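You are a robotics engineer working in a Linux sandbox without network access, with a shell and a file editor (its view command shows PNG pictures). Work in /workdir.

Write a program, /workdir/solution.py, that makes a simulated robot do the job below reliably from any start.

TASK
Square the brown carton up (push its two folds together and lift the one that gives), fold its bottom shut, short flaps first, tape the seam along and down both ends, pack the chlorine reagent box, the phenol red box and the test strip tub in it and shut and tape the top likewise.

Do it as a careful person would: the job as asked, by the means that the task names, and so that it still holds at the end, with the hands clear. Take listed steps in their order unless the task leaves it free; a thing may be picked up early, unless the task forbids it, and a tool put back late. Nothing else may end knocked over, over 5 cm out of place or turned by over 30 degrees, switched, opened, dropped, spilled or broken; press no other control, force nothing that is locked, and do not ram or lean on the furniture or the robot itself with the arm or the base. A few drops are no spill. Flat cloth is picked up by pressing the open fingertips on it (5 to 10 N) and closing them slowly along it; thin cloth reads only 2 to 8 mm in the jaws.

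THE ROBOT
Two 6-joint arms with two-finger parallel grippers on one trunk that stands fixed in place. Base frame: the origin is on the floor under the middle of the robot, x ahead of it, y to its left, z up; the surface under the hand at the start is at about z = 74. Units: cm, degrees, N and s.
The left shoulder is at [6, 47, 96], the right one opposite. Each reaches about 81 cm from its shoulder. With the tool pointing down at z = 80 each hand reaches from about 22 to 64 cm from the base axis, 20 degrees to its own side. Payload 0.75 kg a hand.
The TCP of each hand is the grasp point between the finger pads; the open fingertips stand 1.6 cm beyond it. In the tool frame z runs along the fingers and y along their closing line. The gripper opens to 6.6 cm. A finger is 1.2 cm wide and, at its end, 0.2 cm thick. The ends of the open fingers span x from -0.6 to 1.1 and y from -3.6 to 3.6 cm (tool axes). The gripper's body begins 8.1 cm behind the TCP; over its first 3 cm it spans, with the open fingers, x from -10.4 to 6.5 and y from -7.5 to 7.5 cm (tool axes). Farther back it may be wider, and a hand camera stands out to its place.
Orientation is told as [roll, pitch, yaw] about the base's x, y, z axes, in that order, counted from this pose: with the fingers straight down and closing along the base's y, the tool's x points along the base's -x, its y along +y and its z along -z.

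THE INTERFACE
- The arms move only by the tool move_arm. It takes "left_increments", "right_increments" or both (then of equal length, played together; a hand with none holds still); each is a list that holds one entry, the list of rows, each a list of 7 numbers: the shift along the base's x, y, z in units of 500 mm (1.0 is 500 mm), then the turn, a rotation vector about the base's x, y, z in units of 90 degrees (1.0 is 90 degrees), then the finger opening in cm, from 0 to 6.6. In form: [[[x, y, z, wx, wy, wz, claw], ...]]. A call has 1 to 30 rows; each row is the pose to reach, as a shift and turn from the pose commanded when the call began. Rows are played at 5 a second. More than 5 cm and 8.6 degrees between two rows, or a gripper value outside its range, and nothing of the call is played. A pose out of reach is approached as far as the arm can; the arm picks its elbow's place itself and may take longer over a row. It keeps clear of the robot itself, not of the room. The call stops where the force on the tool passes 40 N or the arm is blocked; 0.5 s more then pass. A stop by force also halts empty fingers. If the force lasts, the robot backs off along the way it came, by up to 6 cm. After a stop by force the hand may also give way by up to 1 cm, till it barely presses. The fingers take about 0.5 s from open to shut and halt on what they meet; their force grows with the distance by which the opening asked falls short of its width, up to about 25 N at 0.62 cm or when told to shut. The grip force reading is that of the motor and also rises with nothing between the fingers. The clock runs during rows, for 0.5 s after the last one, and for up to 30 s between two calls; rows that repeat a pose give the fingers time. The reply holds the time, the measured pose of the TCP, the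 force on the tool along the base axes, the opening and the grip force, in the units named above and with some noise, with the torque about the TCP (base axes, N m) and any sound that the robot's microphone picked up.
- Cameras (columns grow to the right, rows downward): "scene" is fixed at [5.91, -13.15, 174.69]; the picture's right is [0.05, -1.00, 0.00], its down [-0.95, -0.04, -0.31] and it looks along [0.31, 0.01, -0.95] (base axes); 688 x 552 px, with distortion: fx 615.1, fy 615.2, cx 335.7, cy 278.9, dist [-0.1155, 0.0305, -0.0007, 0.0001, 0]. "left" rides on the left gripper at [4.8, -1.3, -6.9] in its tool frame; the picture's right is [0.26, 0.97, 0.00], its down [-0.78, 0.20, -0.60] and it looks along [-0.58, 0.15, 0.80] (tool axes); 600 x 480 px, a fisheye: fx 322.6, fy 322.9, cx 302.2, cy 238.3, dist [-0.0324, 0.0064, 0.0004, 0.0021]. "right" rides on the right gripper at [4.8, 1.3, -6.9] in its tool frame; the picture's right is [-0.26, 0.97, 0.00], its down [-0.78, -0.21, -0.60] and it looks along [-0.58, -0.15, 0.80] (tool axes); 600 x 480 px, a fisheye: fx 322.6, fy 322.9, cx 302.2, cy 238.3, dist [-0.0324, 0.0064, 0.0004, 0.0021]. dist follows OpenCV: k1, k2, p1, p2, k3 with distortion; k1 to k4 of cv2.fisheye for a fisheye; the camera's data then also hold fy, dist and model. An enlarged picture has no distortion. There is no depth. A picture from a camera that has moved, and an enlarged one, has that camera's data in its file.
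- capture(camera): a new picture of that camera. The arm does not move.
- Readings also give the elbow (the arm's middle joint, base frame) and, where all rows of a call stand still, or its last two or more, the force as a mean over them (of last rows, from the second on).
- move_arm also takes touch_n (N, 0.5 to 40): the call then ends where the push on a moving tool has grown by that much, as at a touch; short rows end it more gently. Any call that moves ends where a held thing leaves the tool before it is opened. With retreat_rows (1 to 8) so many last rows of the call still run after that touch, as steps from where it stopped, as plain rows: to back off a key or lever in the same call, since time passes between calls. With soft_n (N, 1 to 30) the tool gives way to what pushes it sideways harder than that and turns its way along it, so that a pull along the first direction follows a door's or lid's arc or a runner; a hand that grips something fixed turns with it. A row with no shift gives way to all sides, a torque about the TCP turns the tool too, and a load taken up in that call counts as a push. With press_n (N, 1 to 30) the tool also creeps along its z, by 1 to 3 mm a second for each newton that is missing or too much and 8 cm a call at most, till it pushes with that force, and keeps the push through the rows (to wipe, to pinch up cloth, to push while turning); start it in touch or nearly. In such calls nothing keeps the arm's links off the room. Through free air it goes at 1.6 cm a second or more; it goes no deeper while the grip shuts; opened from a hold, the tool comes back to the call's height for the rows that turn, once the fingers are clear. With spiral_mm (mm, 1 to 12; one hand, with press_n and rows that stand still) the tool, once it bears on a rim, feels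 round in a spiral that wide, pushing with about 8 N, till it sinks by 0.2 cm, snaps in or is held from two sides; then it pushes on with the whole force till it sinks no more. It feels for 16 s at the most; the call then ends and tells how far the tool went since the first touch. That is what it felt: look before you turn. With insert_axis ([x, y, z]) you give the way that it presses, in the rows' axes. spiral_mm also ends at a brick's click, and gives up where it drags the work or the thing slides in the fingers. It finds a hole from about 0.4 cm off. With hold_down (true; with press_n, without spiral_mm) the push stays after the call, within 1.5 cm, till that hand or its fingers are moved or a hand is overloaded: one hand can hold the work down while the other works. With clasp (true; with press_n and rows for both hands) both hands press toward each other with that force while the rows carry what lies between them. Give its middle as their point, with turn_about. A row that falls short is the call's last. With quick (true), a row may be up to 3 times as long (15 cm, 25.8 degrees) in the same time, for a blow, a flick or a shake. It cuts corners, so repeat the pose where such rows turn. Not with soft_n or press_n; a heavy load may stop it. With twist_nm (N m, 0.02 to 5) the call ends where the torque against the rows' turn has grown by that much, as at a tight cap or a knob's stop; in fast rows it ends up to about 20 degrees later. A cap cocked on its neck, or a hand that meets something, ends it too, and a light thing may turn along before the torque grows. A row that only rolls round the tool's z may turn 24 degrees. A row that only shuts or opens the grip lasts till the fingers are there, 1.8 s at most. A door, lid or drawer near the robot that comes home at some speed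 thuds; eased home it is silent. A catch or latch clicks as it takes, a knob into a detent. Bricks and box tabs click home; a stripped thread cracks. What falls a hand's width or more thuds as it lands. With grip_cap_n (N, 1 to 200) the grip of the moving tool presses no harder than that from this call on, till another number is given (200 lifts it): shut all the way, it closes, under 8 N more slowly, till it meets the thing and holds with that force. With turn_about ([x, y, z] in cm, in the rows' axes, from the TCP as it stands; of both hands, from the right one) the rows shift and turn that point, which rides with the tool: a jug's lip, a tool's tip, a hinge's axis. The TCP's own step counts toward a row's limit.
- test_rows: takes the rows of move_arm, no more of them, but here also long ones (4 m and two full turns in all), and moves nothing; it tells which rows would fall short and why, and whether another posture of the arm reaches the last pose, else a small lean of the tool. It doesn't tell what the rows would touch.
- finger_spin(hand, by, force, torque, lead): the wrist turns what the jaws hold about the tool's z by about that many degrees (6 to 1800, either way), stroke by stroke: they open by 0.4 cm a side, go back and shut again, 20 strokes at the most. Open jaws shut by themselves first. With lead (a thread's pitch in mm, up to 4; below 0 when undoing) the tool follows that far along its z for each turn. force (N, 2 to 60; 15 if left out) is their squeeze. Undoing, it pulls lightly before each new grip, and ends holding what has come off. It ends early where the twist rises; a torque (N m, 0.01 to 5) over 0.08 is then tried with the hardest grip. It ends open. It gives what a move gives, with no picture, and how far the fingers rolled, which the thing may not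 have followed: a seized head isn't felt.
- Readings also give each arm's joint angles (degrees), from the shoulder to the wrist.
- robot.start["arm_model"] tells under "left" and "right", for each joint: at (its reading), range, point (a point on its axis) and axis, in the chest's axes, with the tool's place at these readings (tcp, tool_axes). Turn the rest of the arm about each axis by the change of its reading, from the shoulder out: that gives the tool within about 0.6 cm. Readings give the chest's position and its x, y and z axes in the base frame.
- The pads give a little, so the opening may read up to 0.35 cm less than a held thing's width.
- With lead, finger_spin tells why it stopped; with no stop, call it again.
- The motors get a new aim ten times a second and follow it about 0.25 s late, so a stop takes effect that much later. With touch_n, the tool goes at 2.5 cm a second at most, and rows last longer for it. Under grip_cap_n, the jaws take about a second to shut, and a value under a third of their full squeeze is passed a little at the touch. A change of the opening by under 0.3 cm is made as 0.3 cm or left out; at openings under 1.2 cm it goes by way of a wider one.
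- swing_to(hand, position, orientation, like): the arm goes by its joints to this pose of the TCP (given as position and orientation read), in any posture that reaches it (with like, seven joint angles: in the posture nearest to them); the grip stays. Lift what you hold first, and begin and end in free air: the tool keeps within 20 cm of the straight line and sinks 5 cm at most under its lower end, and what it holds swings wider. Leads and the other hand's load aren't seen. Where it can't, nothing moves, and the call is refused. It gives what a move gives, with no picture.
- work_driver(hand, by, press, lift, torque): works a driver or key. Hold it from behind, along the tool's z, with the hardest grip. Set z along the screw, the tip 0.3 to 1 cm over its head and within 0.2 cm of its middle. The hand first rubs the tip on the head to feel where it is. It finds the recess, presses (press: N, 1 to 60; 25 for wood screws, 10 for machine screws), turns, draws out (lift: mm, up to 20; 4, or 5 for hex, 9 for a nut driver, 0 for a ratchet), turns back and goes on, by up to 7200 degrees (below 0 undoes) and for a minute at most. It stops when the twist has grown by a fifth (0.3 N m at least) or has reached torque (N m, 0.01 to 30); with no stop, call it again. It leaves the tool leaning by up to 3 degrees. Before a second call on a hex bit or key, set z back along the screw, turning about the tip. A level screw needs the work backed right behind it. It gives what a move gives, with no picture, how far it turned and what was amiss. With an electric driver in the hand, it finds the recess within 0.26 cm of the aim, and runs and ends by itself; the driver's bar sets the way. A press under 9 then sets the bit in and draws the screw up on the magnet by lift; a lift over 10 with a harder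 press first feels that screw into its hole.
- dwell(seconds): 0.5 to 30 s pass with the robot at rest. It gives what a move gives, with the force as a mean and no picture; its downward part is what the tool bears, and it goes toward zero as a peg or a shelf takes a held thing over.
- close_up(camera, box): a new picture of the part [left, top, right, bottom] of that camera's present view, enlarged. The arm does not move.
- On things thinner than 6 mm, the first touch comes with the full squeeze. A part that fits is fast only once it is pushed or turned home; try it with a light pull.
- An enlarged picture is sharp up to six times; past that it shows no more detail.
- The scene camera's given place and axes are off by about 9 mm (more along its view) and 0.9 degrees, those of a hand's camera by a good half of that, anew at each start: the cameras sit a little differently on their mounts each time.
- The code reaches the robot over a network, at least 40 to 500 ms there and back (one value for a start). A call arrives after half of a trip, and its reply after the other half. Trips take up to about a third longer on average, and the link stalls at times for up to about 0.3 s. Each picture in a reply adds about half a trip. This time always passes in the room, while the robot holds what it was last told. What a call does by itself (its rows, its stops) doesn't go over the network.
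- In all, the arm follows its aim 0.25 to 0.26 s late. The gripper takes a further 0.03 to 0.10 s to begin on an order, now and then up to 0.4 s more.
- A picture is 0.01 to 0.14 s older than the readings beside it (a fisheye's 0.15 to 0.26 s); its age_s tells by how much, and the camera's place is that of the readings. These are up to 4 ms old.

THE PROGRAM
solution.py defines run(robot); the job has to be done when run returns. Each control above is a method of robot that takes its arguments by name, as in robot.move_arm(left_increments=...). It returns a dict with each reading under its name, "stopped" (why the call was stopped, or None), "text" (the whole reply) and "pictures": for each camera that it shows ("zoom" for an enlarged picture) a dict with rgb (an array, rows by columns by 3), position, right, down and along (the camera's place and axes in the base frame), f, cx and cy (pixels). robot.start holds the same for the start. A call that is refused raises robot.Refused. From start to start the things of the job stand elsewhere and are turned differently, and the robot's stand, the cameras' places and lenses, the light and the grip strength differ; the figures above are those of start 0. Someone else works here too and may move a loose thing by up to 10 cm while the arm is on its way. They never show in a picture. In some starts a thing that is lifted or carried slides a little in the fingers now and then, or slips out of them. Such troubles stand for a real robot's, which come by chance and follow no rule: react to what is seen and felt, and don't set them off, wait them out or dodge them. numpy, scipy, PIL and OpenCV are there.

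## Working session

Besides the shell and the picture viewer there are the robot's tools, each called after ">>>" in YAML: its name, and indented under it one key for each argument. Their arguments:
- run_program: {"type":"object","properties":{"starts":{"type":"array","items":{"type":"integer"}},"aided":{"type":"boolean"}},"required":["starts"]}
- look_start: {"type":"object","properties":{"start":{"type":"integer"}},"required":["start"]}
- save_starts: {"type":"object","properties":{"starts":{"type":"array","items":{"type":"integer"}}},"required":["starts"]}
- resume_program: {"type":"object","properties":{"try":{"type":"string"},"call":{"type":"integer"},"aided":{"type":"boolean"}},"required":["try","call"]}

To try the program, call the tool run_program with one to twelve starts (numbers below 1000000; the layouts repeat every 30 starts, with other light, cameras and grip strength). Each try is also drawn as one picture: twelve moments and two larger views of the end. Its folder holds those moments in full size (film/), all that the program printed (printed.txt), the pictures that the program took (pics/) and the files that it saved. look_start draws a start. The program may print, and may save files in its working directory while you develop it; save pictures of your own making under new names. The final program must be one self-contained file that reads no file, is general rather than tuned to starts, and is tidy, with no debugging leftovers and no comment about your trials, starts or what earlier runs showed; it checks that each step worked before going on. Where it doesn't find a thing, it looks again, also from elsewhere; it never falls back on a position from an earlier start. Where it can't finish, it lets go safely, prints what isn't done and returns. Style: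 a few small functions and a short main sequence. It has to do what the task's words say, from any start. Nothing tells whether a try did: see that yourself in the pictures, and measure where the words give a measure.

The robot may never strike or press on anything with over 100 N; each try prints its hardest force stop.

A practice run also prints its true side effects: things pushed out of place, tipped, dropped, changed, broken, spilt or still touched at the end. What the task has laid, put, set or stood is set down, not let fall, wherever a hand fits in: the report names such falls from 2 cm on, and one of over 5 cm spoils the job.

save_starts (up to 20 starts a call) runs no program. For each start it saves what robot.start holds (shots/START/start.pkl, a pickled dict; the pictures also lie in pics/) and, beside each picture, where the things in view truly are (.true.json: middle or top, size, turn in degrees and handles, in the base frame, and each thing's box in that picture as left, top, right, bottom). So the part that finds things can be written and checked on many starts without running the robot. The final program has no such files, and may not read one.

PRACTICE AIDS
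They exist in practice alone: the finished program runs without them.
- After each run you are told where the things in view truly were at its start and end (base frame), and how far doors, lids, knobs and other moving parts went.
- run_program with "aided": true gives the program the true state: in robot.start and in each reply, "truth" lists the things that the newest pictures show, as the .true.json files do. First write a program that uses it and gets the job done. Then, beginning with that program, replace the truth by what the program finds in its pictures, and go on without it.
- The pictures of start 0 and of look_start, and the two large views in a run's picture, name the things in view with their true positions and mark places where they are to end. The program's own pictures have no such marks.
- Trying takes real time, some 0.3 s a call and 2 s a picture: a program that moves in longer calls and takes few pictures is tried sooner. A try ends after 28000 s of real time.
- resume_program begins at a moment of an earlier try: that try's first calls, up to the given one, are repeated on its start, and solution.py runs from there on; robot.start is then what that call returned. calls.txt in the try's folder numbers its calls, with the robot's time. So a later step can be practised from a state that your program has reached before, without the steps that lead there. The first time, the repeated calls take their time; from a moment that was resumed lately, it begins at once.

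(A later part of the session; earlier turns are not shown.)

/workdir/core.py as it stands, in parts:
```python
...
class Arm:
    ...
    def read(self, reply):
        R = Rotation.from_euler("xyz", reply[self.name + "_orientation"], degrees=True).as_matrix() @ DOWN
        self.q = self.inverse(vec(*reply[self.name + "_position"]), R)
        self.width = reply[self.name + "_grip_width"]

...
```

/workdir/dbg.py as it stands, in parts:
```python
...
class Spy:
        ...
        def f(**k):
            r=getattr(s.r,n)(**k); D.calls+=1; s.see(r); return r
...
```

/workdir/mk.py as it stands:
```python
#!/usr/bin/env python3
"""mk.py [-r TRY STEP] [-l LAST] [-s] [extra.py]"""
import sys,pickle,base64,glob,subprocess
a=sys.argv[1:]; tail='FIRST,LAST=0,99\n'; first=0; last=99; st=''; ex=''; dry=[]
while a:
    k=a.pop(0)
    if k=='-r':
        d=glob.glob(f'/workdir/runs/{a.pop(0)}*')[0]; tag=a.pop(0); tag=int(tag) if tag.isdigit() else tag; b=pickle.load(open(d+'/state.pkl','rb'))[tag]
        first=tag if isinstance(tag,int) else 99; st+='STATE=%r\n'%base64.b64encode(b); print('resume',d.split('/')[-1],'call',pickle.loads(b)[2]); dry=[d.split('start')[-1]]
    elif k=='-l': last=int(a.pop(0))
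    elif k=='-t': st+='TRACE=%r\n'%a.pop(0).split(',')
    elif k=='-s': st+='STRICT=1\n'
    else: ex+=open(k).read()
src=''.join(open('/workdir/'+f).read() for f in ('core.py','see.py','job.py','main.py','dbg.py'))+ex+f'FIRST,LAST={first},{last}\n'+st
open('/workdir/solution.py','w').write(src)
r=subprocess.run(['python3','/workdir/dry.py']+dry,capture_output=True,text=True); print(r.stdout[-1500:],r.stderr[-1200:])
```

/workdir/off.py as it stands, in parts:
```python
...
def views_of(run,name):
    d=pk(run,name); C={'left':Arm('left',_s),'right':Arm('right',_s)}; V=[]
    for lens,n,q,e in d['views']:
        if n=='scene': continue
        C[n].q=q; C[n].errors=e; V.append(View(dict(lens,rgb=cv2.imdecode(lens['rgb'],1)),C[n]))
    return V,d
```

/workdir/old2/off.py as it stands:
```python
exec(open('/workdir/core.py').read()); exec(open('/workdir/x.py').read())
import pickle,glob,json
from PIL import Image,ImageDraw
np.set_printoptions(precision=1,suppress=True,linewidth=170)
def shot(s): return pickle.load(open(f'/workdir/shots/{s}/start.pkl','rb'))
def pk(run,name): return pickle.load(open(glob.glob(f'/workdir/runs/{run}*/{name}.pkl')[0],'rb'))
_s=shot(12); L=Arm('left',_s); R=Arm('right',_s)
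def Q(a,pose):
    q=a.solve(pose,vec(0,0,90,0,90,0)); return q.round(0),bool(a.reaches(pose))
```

View /workdir/v/m.jpg

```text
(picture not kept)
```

```bash
cd /workdir && python3 - <<'E'
exec(open('/workdir/off.py').read())
for r in ('067_start17','067_start12'):
  W={'left':[],'right':[]}
  for n in ['calib']+[f.split('/')[-1][:-4] for f in sorted(glob.glob(f'runs/{r}/f0*.pkl'))[2:34]]:
    for v in views_of(r,n)[0]:
        rgb=cv2.GaussianBlur(v.lens['rgb'].astype(np.float32),(0,0),0.8); W[v.arm.name].append((rgb[240,300]+1e-3)/(v.colours[240,300]+1e-9) if rgb[240,300].min()>0 else rgb.mean((0,1))/v.colours.mean((0,1)))
  for k,w in W.items():
    w=np.array(w); print(r,k,'G',np.percentile(w[:,1],[0,10,50,90,100]).round(),'R/G',np.percentile(w[:,0]/w[:,1],[0,10,50,90,100]),'B/G',np.percentile(w[:,2]/w[:,1],[0,10,50,90,100]))
E
```

```text
067_start17 left G [102. 146. 170. 183. 191.] R/G [1.07 1.08 1.08 1.1  1.34] B/G [0.62 0.88 0.9  0.91 0.91]
067_start17 right G [148. 151. 165. 176. 184.] R/G [1.05 1.05 1.06 1.07 1.07] B/G [0.9  0.92 0.92 0.93 0.94]
067_start12 left G [147. 157. 173. 190. 211.] R/G [0.96 0.96 0.97 0.97 0.97] B/G [0.91 0.92 0.92 0.93 0.94]
067_start12 right G [140. 145. 156. 168. 174.] R/G [1.07 1.08 1.08 1.09 1.09] B/G [0.87 0.87 0.87 0.88 0.91]
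```

```bash
cd /workdir && ls && wc -l core.py see.py job.py main.py dbg.py mk.py dry.py off.py && cat core.py
```

```text
an20.py
an21.py
an22.py
an23.py
core.py
dbg.py
dev.py
dry.py
dry_extra.py
job.py
kin.py
lib.py
main.py
mk.py
mk.sh
mont.py
off.py
old
old2
pics
runs
see.py
shots
solution.py
start0
tab.py
v
x.py
  299 core.py
  297 see.py
  303 job.py
   32 main.py
  105 dbg.py
   16 mk.py
   41 dry.py
   30 off.py
 1123 total
"""Square a carton up, shut and tape its bottom, pack three things, shut and tape its top.

Lengths are in cm, angles in degrees and forces in N. A pose is (position, axes) in the base frame.
"""
from collections import namedtuple
from contextlib import suppress
from itertools import chain, islice, product

import cv2
import numpy as np
from scipy.spatial.transform import Rotation

X, Y, Z = np.eye(3)
ZERO = np.zeros(3)
DOWN = np.diag([-1.0, 1.0, -1.0])
TABLE = 74.0
OPEN = 6.6


class Trouble(Exception):
    """A step did not work."""


# ---------------------------------------------------------------- geometry

def vec(*parts):
    return np.array(parts, float)


def norm(v):
    return np.linalg.norm(v, axis=-1)


def unit(v):
    return np.asarray(v, float) / norm(v)


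def cos(angle):
    return np.cos(np.radians(angle))


def sin(angle):
    return np.sin(np.radians(angle))


def wrap(angle, period=360):
    return (angle + period / 2) % period - period / 2


def heading(v):
    return np.degrees(np.arctan2(v[1], v[0]))


def turn(vector):
    return cv2.Rodrigues(np.radians(vector))[0]


def rot(axis, angle):
    return turn(axis * angle)


def rotvec(R):
    return Rotation.from_matrix(R).as_rotvec(degrees=True)


def point(pose, local):
    return pose[0] + np.asarray(local) @ pose[1].T


def within(pose, local, axes):
    """A pose that is given in the frame of another, in the base frame."""
    return point(pose, local), pose[1] @ axes


def on_table(x, y, yaw):
    return vec(x, y, TABLE), rot(Z, yaw)


def between(a, b, share):
    """The pose that lies this share of the way from a to b."""
    return a[0] + (b[0] - a[0]) * share, turn(rotvec(b[1] @ a[1].T) * share) @ a[1]


def gap(a, b):
    """The distance and the angle between two poses."""
    return norm(b[0] - a[0]), norm(rotvec(b[1] @ a[1].T))


# ---------------------------------------------------------------- arms

UPPER, FORE, HAND, CRANK = 30.58, 30.0, 19.97, 11.24
JOINT_RANGE = np.array([[-170, 170], [-100, 67], [26, 170], [-170, 170], [10, 122], [-170, 170]])
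STIFFNESS = vec(90, 300, 235, 70, 180, 13)  # N m a radian
FLANGE = np.array([[0.0, 0, 1], [0, 1, 0], [-1, 0, 0]])


class Arm:
    """One arm: its kinematics, its readings and the lag of its soft joints. Its poses are those of its tip."""

    def __init__(self, name, reply):
        self.name = name
        self.side = 1 if name == "left" else -1
        self.shoulder = vec(6, 47 * self.side, 96)
        self.errors = np.zeros(15)  # the camera's place and axes, the joints' zeros, the shoulder's place
        self.grip = OPEN
        self.tip, self.push = ZERO, ZERO  # the point of the tool that does the work, and the force it is to exert
        self.load_at, self.load = ZERO, ZERO  # the same for a weight that is carried
        self.read(reply)
        self.rebase()

    def read(self, reply):
        R = Rotation.from_euler("xyz", reply[self.name + "_orientation"], degrees=True).as_matrix() @ DOWN
        self.q = self.inverse(vec(*reply[self.name + "_position"]), R)
        self.width = reply[self.name + "_grip_width"]

    def rebase(self):
        """Take the measured pose as the one wanted."""
        self.joints = self.turning_point = self.q
        self.lagging, self.trim, self.push = vec(0, -0.7, -0.1, 0, 0, 0), np.zeros(6), ZERO
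        self.command = self.forward(self.q - self.lag(self.q))

    def forward(self, q):
        R = rot(Z, -self.side * q[0]) @ rot(Y, q[1])
        wrist = self.shoulder + R @ vec(sin(CRANK), 0, cos(CRANK)) * UPPER
        R = R @ rot(Y, q[2] - 90)
        wrist = wrist + R[:, 0] * FORE
        R = R @ rot(X, -self.side * q[3]) @ rot(Y, q[4]) @ rot(X, -self.side * q[5]) @ FLANGE
        return wrist + R[:, 2] * HAND, R

    def inverse(self, p, R):
        """The joints for a pose of the TCP, with the elbow up and the wrist bent forward."""
        d = p - R[:, 2] * HAND - self.shoulder
        reach, span = norm(d[:2]), norm(d)
        bend = np.arccos(np.clip((UPPER ** 2 + span ** 2 - FORE ** 2) / (2 * UPPER * span), -1, 1))
        upper = heading((reach, d[2])) + np.degrees(bend)
        fore = heading((reach - UPPER * cos(upper), d[2] - UPPER * sin(upper)))
        wrist = (rot(Z, heading(d)) @ rot(Y, -fore)).T @ R @ FLANGE.T
        a, b, c = Rotation.from_matrix(wrist).as_euler("XYX", degrees=True)
        s = -self.side
        return vec(s * heading(d), 90 - CRANK - upper, CRANK + upper - fore, s * a, b, s * c)

    def pose_at(self, q, tip=ZERO):
        """Where this point of the tool truly is at these readings."""
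        p, R = self.forward(q + self.errors[6:12])
        return p + self.errors[12:] + R @ tip, R

    def solve(self, pose):
        return self.inverse(point(pose, -self.tip) - self.errors[12:], pose[1]) - self.errors[6:12]

    def reaches(self, *poses):
        return all(((q > JOINT_RANGE[:, 0]) & (q < JOINT_RANGE[:, 1])).all() for q in map(self.solve, poses))

    @property
    def pose(self):
        return self.pose_at(self.q, self.tip)

    @property
    def aim(self):
        return self.pose_at(self.joints, self.tip)

    @property
    def error(self):
        return self.pose[0] - self.aim[0]

    def lag(self, q):
        """How far the joints rest from their command, through gravity and friction."""
        elbow = cos(q[1] + q[2] - 90)
        shoulder = elbow + 1.58 * sin(q[1] + CRANK)
        sag = vec(0, 0.53 * shoulder, 0.38 * elbow, 0, 0, 0)
        friction = vec(0.12, 0.39 * shoulder + 0.09, 0.36 * elbow + 0.1, 0.14, 0.14, 0.14)
        return sag + friction * self.lagging

    def give(self, q, force, at):
        """How far the command must lead the joints for this point of the tool to exert a force."""
        if not force.any():
            return 0
        points = np.array([self.pose_at(q + step, at)[0] for step in np.eye(7, 6, -1) * 0.1])
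        return np.degrees((points[1:] - points[0]) @ force / 100 / np.radians(0.1) / STIFFNESS)

    def lead(self, q):
        """Set the command that brings the joints to these readings, coming from the last ones."""
        moved = np.abs(q - self.turning_point) > 0.06
        self.lagging = np.where(moved, np.sign(self.turning_point - q), self.lagging)
        self.turning_point = np.where(moved, q, self.turning_point)
        self.trim = self.trim * np.exp(-np.abs(q - self.joints) / 15)
        self.joints = q
        strain = self.give(q, self.push, self.tip) + self.give(q, self.load, self.load_at)
        self.command = self.forward(q - self.lag(q) + self.trim + strain)

    def correct(self):
        """Make the next command take up what the joints still lack."""
        lack = self.joints - self.q
        off = np.abs(lack) > 0.08
        same_way = np.sign(lack) == -self.lagging
        self.trim = np.clip(self.trim + np.where(off, np.where(same_way, lack, 0.4 * lack), 0), -2, 2)
        self.lagging = np.where(off, -np.sign(lack), self.lagging)

    def resync(self):
        """After a long move in free air, put what is amiss down to the reckoning of the command."""
        (p, R), (wanted, axes) = self.forward(self.q), self.forward(self.joints)
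        self.command = self.command[0] + p - wanted, R @ axes.T @ self.command[1]


class Rig:
    """The robot: both arms and their cameras."""

    def __init__(self, robot):
        self.robot = robot
        self.left, self.right = self.arms = Arm("left", robot.start), Arm("right", robot.start)
        self.rips = 0  # how often tape was heard to come off the roll

    def take(self, reply):
        for arm in self.arms:
            arm.read(reply)
        self.rips += sum(line.count("rip") for line in reply["text"].splitlines() if line.startswith("heard"))
        if reply["stopped"]:
            for arm in self.arms:
                arm.rebase()
            raise Trouble(reply["stopped"])

    def play(self, tracks, hold=0, push=None, **options):
        """Play rows of joint readings for one or both arms, while their pushes change evenly."""
        n = max(len(rows) for rows in tracks.values())
        pushes = {arm: np.linspace(arm.push, (push or {}).get(arm, arm.push), n + 1)[1:] for arm in tracks}
        commands = [[arm.command for arm in tracks]]
        for i in range(n):
            for arm, rows in tracks.items():
                arm.push = pushes[arm][i]
                arm.lead(rows[i])
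            legs = list(zip(commands[-1], [arm.command for arm in tracks]))
            parts = int(np.max([gap(*leg) for leg in legs] / vec(4.7, 8.2))) + 1
            commands += [[between(*leg, (k + 1) / parts) for leg in legs] for k in range(parts)]
        commands += commands[-1:] * hold
        for first in range(0, len(commands) - 1, 30):
            call = {}
            for arm, ((p, R), *poses) in zip(tracks, zip(*commands[first:first + 31])):
                rows = [[*(to - p) / 50, *rotvec(axes @ R.T) / 90, arm.grip] for to, axes in poses]
                call[arm.name + "_increments"] = [np.array(rows).tolist()]
            self.take(self.robot.move_arm(**call, **options))

    def move(self, routes, speed=3.0, push=None, **options):
        """Lead the tips together, straight from pose to pose of their routes, by so many cm a row."""
        change = max([norm(force - arm.push) for arm, force in (push or {}).items()], default=0)
        stations = list(zip(*([arm.aim, *route] for arm, route in routes.items())))
        tracks = {arm: [] for arm in routes}
        for starts, ends in zip(stations, stations[1:]):
            distance, angle = np.max([gap(a, b) for a, b in zip(starts, ends)], axis=0)
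            n = int(np.ceil(max(0.5, distance / speed, angle / min(6, 4 * speed), change / 2.5 / len(stations[1:]))))
            for arm, a, b in zip(routes, starts, ends):
                tracks[arm] += [arm.solve(between(a, b, (i + 1) / n)) for i in range(n)]
        self.play(tracks, push=push, **options)

    def go(self, arm, *route, push=None, **options):
        self.move({arm: route or [arm.aim]}, push=None if push is None else {arm: push}, **options)

    def both(self, pose, stations, **options):
        """Move both arms through the poses that pose(arm, *station) gives."""
        self.move({arm: [pose(arm, *station) for station in stations] for arm in self.arms}, **options)

    def shift(self, arm, *steps, **options):
        self.go(arm, *[(arm.aim[0] + step, arm.aim[1]) for step in np.cumsum(steps, axis=0)], **options)

    def swing(self, goals, speed=4.0, hold=1):
        """Take the arms to these poses by turning their joints evenly."""
        ways = {arm: np.linspace(arm.joints, arm.solve(goal), 11) for arm, goal in goals.items()}
        steps = [gap(arm.forward(a), arm.forward(b)) for arm, way in ways.items() for a, b in zip(way, way[1:])]
        n = int(np.ceil(10 * max(0.05, np.max(steps / vec(speed, 1.8 * speed)))))
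        self.play({arm: np.linspace(way[0], way[-1], n + 1)[1:] for arm, way in ways.items()}, hold)

    def settle(self, *arms):
        """In free air, bring the measured poses to the wanted ones."""
        for _ in range(3):
            off = [arm for arm in arms if norm(arm.error) > 0.12]
            if not off:
                return
            for arm in off:
                arm.correct()
            self.move({arm: [arm.aim] for arm in off}, hold=1)

    def bear(self, arm, force, most):
        """Advance the tip along a force till it exerts it."""
        way, start = unit(force), arm.aim[0]
        while (arm.aim[0] - start) @ way < most:
            self.go(arm, push=force, hold=2)
            ahead = arm.error @ way
            arm.joints = arm.solve((arm.aim[0] + way * ahead, arm.aim[1]))
            if ahead < 0.1:
                return
        raise Trouble(f"the {arm.name} hand met nothing")

    def clench(self, arm, opening, force=200):
        arm.grip = opening
        self.go(arm, hold=5, grip_cap_n=force)

    def wait(self, seconds):
        self.take(self.robot.dwell(seconds=seconds))

    def look(self, *arms):
        return [View(self.robot.capture(camera=arm.name)["pictures"][arm.name], arm) for arm in arms]
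```

```bash
cd /workdir && cat see.py
```

```text
# ---------------------------------------------------------------- pictures

CARD, MAGENTA, ORANGE, TEAL, BLUE = (37, 0.075), (-12, 0.08), (33, 0.09), (185, 0.09), (-144, 0.09)  # hue, strength
CORNERS = np.array(list(product((0, 1), repeat=3)), float)
EDGES = np.array([[i, j] for i in range(8) for j in range(i) if np.abs(CORNERS[i] - CORNERS[j]).sum() == 1])
GRID = np.stack(np.meshgrid(np.arange(14, 72, 0.5), np.arange(-85, 50, 0.5), TABLE), -1)[:, :, 0]

# shape(x) gives a thing's blocks for x = (x, y, yaw, ...); the last `blanks` of them hide its tints.
Model = namedtuple("Model", "shape tints blanks")


def sample(image, pixels):
    """The image's values at an array of pixels (rows x columns x 2)."""
    pixels = pixels.astype(np.float32)
    return cv2.remap(image, pixels[..., 0], pixels[..., 1], cv2.INTER_LINEAR, borderMode=cv2.BORDER_CONSTANT)


def edge_points(blocks):
    ends = blocks[:, EDGES]
    return ends[:, :, :1] + (ends[:, :, 1:] - ends[:, :, :1]) * np.linspace(0, 1, 13)[:, None]


def silhouette(model, pixels, size):
    mask = np.zeros(size, np.uint8)
    for i, one in enumerate(pixels):
        hull = cv2.convexHull((np.clip(one.reshape(-1, 2), -3000, 3000) * 16).astype(np.int32))
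        cv2.fillConvexPoly(mask, hull, 255 * (i < len(pixels) - model.blanks), shift=4)
    return mask


class View:
    """A picture of a hand's camera, and where that sat."""

    def __init__(self, picture, arm):
        self.lens, self.arm, self.q = picture, arm, arm.q
        p, R = arm.forward(self.q)
        self.at = R.T @ (picture["position"] - p)
        self.axes = R.T @ np.column_stack([picture["right"], picture["down"], picture["along"]])
        self.colours = self.balanced(cv2.GaussianBlur(picture["rgb"].astype(np.float32), (0, 0), 0.8))
        self.chroma = self.colours / (self.colours.sum(-1, keepdims=True) + 0.2) @ np.column_stack(
            [unit([2, -1, -1]), unit([0, 1, -1])]).astype(np.float32)
        dark = (self.colours.max(-1) < np.minimum(0.33, 0.5 - 3 * norm(self.chroma))).astype(np.uint8)
        self.hidden = cv2.dilate(cv2.erode(dark, np.ones((9, 9))), np.ones((15, 15))) > 0
        self.scores = {}

    @property
    def pose(self):
        errors = self.arm.errors
        return within(self.arm.pose_at(self.q), self.at + errors[:3], turn(errors[3:6]) @ self.axes)

    def project(self, points):
        (p, R), lens, k = self.pose, self.lens, self.lens["dist"]
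        x, y, z = np.moveaxis((points - p) @ R, -1, 0)
        r = np.hypot(x, y) + 1e-9
        t = np.minimum(np.arctan2(r, z), 1.5)
        t = t * (1 + k[0] * t ** 2 + k[1] * t ** 4 + k[2] * t ** 6 + k[3] * t ** 8)
        return np.stack([lens["f"] * x / r * t + lens["cx"], lens["fy"] * y / r * t + lens["cy"]], -1)

    def shows(self, pixels):
        return ((pixels >= 3) & (pixels < vec(*self.lens["rgb"].shape[1::-1]) - 4)).all(-1)

    def balanced(self, rgb):
        """Colours as shares of those of the bare table."""
        pixels = self.project(GRID[40:226, 14:88])
        seen = sample(rgb, pixels)[self.shows(pixels)]
        seen = seen[seen.max(1) < 250]
        if len(seen) < 20:
            seen = rgb.reshape(-1, 3)
        return rgb / np.median(seen[seen.min(1) > 0.6 * np.percentile(seen.min(1), 90)], axis=0)

    def score(self, tints):
        """Above 0 where the picture has one of these tints, and not a number on the dark robot."""
        if tints not in self.scores:
            parts = [(self.chroma @ vec(cos(hue), sin(hue)) - strength, self.chroma @ vec(-sin(hue), cos(hue)))
                     for hue, strength in tints]
            score = np.max([along - 2 * np.maximum(np.abs(across) - 0.03, 0) for along, across in parts], axis=0)
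            score = cv2.morphologyEx(score.astype(np.float32), cv2.MORPH_CLOSE, np.ones((3, 3)))
            self.scores[tints] = np.where(self.hidden, np.nan, score).astype(np.float32)
        return self.scores[tints]

    def ignore(self, thing):
        """Treat the part of the picture that a thing takes up as hidden."""
        mask = silhouette(thing.model, self.project(edge_points(thing.model.shape(thing.x))), self.hidden.shape)
        self.hidden, self.scores = self.hidden | (cv2.dilate(mask, np.ones((13, 13))) > 0), {}

    def agreement(self, model, points):
        """The tinted area in a silhouette, less the rest of it and what is tinted around it, in square cm."""
        pixels = self.project(points)
        scale = self.lens["f"] / norm(points[0, 0, 0] - self.pose[0])
        margin = int(scale) + 1
        low = np.maximum(pixels.min((0, 1, 2)).astype(int) - margin, 0)
        high = np.maximum(pixels.max((0, 1, 2)).astype(int) + margin, 0)
        tinted = np.sign(self.score(model.tints)[low[1]:high[1], low[0]:high[0]])
        if not tinted.size:
            return 0
        mask = silhouette(model, pixels - low, tinted.shape)
        around = cv2.dilate(mask, np.ones((2 * margin, 2 * margin))) > mask
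        return (np.nansum(tinted[mask > 0]) - np.sum(tinted[around] > 0)) / scale ** 2

    def match(self, model, points, reach):
        """Of the outline's points: index, normal, way along it to the tint's border, and weight."""
        pixels = self.project(points)
        mask, along = silhouette(model, pixels, self.hidden.shape), np.gradient(pixels, axis=2)
        along[:, :, [0, -1]] = 0
        along, pixels = along.reshape(-1, 2), pixels.reshape(-1, 2)
        normals = along[:, ::-1] * (1, -1) / (norm(along)[:, None] + 1e-9)
        sides = sample(mask, pixels[:, None] + normals[:, None] * vec(-1.5, 1.5)[:, None]) / 255
        normals *= np.sign(sides[:, :1] - sides[:, 1:])
        slack = np.hypot(0.7, 30 / norm(points - self.pose[0]).reshape(-1, 1))  # pixels a step: more from near
        steps = np.arange(-reach - 2, reach + 3)
        lines = pixels[:, None] + (normals * slack)[:, None] * steps[:, None]
        profile = np.where(self.shows(lines), sample(self.score(model.tints), lines), np.nan)
        seen = (np.ptp(sides, axis=1) > 0.8) & np.isfinite(profile[:, reach:reach + 5]).all(1)
        profile = profile[seen]
        before, after = profile[:, 2:-3], profile[:, 3:-2]
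        border = (before > 0) & (after <= 0) & (profile[:, :-5] > 0) & (profile[:, 5:] < 0)
        ways = np.where(border, steps[2:-3] + before / np.where(border, before - after, 1), 1e3)
        way = ways[np.arange(len(ways)), np.abs(ways).argmin(1)]
        return np.flatnonzero(seen), (normals / slack)[seen], way, np.minimum(norm(along / slack)[seen] / 5, 1)


def fit(views, model, guess, spread, reaches=(12, 8, 5, 3, 3)):
    """The x near the guess whose outline suits the views best, and the share of it that they bear out."""
    x = np.array(guess, float)
    for reach in reaches:
        points = edge_points(model.shape(x))
        matches = [view.match(model, points, reach) for view in views]

        def outline(x):
            points = edge_points(model.shape(x)).reshape(-1, 3)
            return np.concatenate([(view.project(points[index]) * normals).sum(1)
                                   for view, (index, normals, *_) in zip(views, matches)])

        here = outline(x)
        slopes = np.column_stack([(outline(x + step) - here) * 100 for step in np.diag(spread) / 100])
        ways, worth = (np.concatenate([match[k] for match in matches]) for k in (2, 3))
        step = np.zeros(len(x))
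        for _ in range(6):
            weighted = slopes.T * worth / (1 + ((slopes @ step - ways) / (reach / 3)) ** 2) ** 2 / reach ** 2 * 4
            step = np.linalg.solve(weighted @ slopes + np.eye(len(x)), weighted @ ways - (x - guess) / spread)
        x = x + step * spread
    return x, worth @ (np.abs(ways) < 2.5) / (worth.sum() + 5)


def climb(views, model, guesses, steps):
    """From the best of the guesses, go by ever finer steps to the best agreement. Gives it and its x."""
    def agreement(x):
        points = edge_points(model.shape(x))[:, :, ::4]
        return sum(view.agreement(model, points) for view in views)

    x = max(guesses, key=agreement)
    best, moves = agreement(x), np.diag(np.array(steps, float))[np.nonzero(steps)]
    for scale in (1, 0.5, 0.25):
        for _ in range(10):
            last = best
            for move in np.vstack([moves, -moves]) * scale:
                value = agreement(x + move)
                if value > best:
                    x, best = x + move, value
            if best == last:
                break
    return best, x


def patches(view, tints, height, area):
    """The middles of the tinted patches at this height over the table that have about this area."""
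    pixels = view.project(GRID + Z * height)
    tinted = (sample(view.score(tints), pixels) > 0) & view.shows(pixels)
    _, _, stats, middles = cv2.connectedComponentsWithStats(tinted.astype(np.uint8))
    sizes = stats[1:, cv2.CC_STAT_AREA] / 4 / area
    return [GRID[0, 0, :2] + middles[1 + i] / 2 for i in np.argsort(np.abs(np.log(sizes)))[:6] if 0.25 < sizes[i] < 5]


# ---------------------------------------------------------------- shapes

LENGTH, WIDTH, FLAP, CARD_THICKNESS = 22.35, 15.35, 7.5, 0.35  # of the carton, between the middles of its walls


def block(origin, a, b, c):
    """The corners of a block, from one of them and its three edges."""
    return origin + CORNERS @ np.array([a, b, c])


def box(low, high):
    return block(vec(*low), *np.diag(vec(*high) - low))


def drum(x, y, radius, low, high):
    """An upright cylinder, as blocks that cross."""
    bar = box((-radius, -radius * 0.2, low), (radius, radius * 0.2, high))
    return [point((vec(x, y, 0), rot(Z, angle)), bar) for angle in np.arange(0, 180, 22.5)]


def rigid(blocks, *tints, blanks=0):
    return Model(lambda x: point(on_table(*x[:3]), blocks), tints, blanks)


def lying_shape(x):
    """The carton on its front wall, its bottom towards -x and its end walls raised by the angle x[3]."""
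    rise = vec(0, -cos(x[3]), sin(x[3])) * 15.17
    left, right = vec(0, 11.13, 0.175), vec(0, -10.95 - 0.2 * sin(x[3]), 0.175)
    lift, blocks = Z * CARD_THICKNESS * cos(x[3]), []
    for start, way, hinge in ((left, right - left, 5.1), (left + lift, rise, 4.75),
                              (left + lift + rise, right - left, 5.1), (right, rise, 4.75)):
        across, inset = np.cross(unit(way), X) * CARD_THICKNESS, unit(way) * 0.4
        blocks.append(block(start - across / 2 - X * 5.05, X * 10.1, way, across))
        blocks += [block(start - across / 2 + end * hinge + inset, end * (FLAP + 0.05), way - 2 * inset, across)
                   for end in (X, -X)]
    return point(on_table(*x[:3]), blocks)


def standing(hinge):
    """The carton upright, its seam along y; x[3:] are the angles of its short flaps, then of its long ones."""
    def shape(x):
        blocks = [box((-7.85, -11.35, 0), (7.85, 11.35, hinge))]
        for out, angle in zip((Y, -Y, X, -X), x[3:]):
            short, along = abs(out[1]), np.cross(Z, out)
            half, span = (LENGTH / 2, WIDTH / 2 - 0.4) if short else (WIDTH / 2, LENGTH / 2 - 0.4)
            way, across = Z * cos(angle) - out * sin(angle), (out * cos(angle) + Z * sin(angle)) * CARD_THICKNESS
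            start = out * half + Z * (hinge - 0.4 * short) - along * span - across / 2
            blocks.append(block(start, way * FLAP, along * 2 * span, across))
        return point(on_table(*x[:3]), blocks)
    return Model(shape, (CARD,), 0)


def packet(length, width, height, tint):
    """A box whose top is white but for a stripe."""
    return rigid([box((-length / 2, -width / 2, 0), (length / 2, width / 2, height)),
                  box((-length / 2, -width / 2, height), (length / 2, 0.08 * width, height))], tint, blanks=1)


class Thing:
    """Something on the table: x is where it was last seen, and spread how far off that may be."""

    def __init__(self, name, model, middle, area, yaws, angles=()):
        self.name, self.model, self.middle, self.area, self.yaws = name, model, vec(*middle), area, yaws
        self.x, self.spread = vec(0, 0, 0, *angles), vec(1.5, 1.5, 8, *[12] * len(angles))

    @property
    def pose(self):
        return on_table(*self.x[:3])

    def at(self, local, axes):
        return within(self.pose, local, axes)

    def clears(self, place, room):
        """Whether it keeps out of the rectangle that reaches so far to either side of a place."""
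        outline = self.model.shape(self.x)[..., :2].reshape(-1, 2)
        return ((outline.min(0) > place + room) | (outline.max(0) < place - room)).any()

    def guesses(self, views):
        yield self.x
        places = [place for view in views for place in patches(view, self.model.tints, self.middle[2], self.area)]
        starts = [[vec(*(place - (rot(Z, yaw) @ self.middle)[:2]), yaw, *self.x[3:]) for yaw in self.yaws]
                  for place in places]
        peaks = [climb(views, self.model, xs, self.spread) for xs in starts + [[self.x]]]
        yield from [x for _, x in sorted(peaks, key=lambda peak: -peak[0])[:2]]

    def find(self, views):
        """Look for it where it was, then all over the table. Gives how far it has moved."""
        for guess in self.guesses(views):
            x, support = fit(views, self.model, guess, self.spread)
            if support > 0.6:
                moved, self.x = norm(x[:2] - self.x[:2]), x
                return moved
        raise Trouble(f"the {self.name} is not to be seen")


def flat_carton():
    return Thing("carton", Model(lying_shape, (CARD,), 0), (0, -7.5, 1), 900, range(-60, 61, 20), [2])


class Item(Thing):
    """Something to pack. Without a length it is round."""

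    def __init__(self, name, tint, width, height, length=None):
        self.round, self.width, self.height, self.length = not length, width, height, length or width
        if self.round:
            super().__init__(name, rigid(drum(0, 0, width / 2, 0, height), tint), (0, 0, height / 2), 28, [0])
        else:
            model = packet(length, width, height, tint)
            super().__init__(name, model, (0, 1, height), 0.6 * length * width, range(0, 360, 20))

    def stowed(self):
        return min(norm(self.x[:2] - slot) for slot in SLOTS) < 2 and (self.round or abs(wrap(self.x[2], 180)) < 15)


def contents():
    return [Item("chlorine reagent box", MAGENTA, 4.8, 3.4, 9.5), Item("phenol red box", ORANGE, 4.4, 3.0, 7.5),
            Item("test strip tub", TEAL, 5.0, 4.5)]


def tape_gun():
    blocks = [box((-15.35, -2.95, 1.6), (-2.3, -0.45, 4.2)), *drum(4, 0.9, 5.4, 0.6, 5.4)]
    return Thing("tape gun", rigid(blocks, ORANGE, BLUE), (0.5, 0, 3), 140, range(-60, 61, 20))
```

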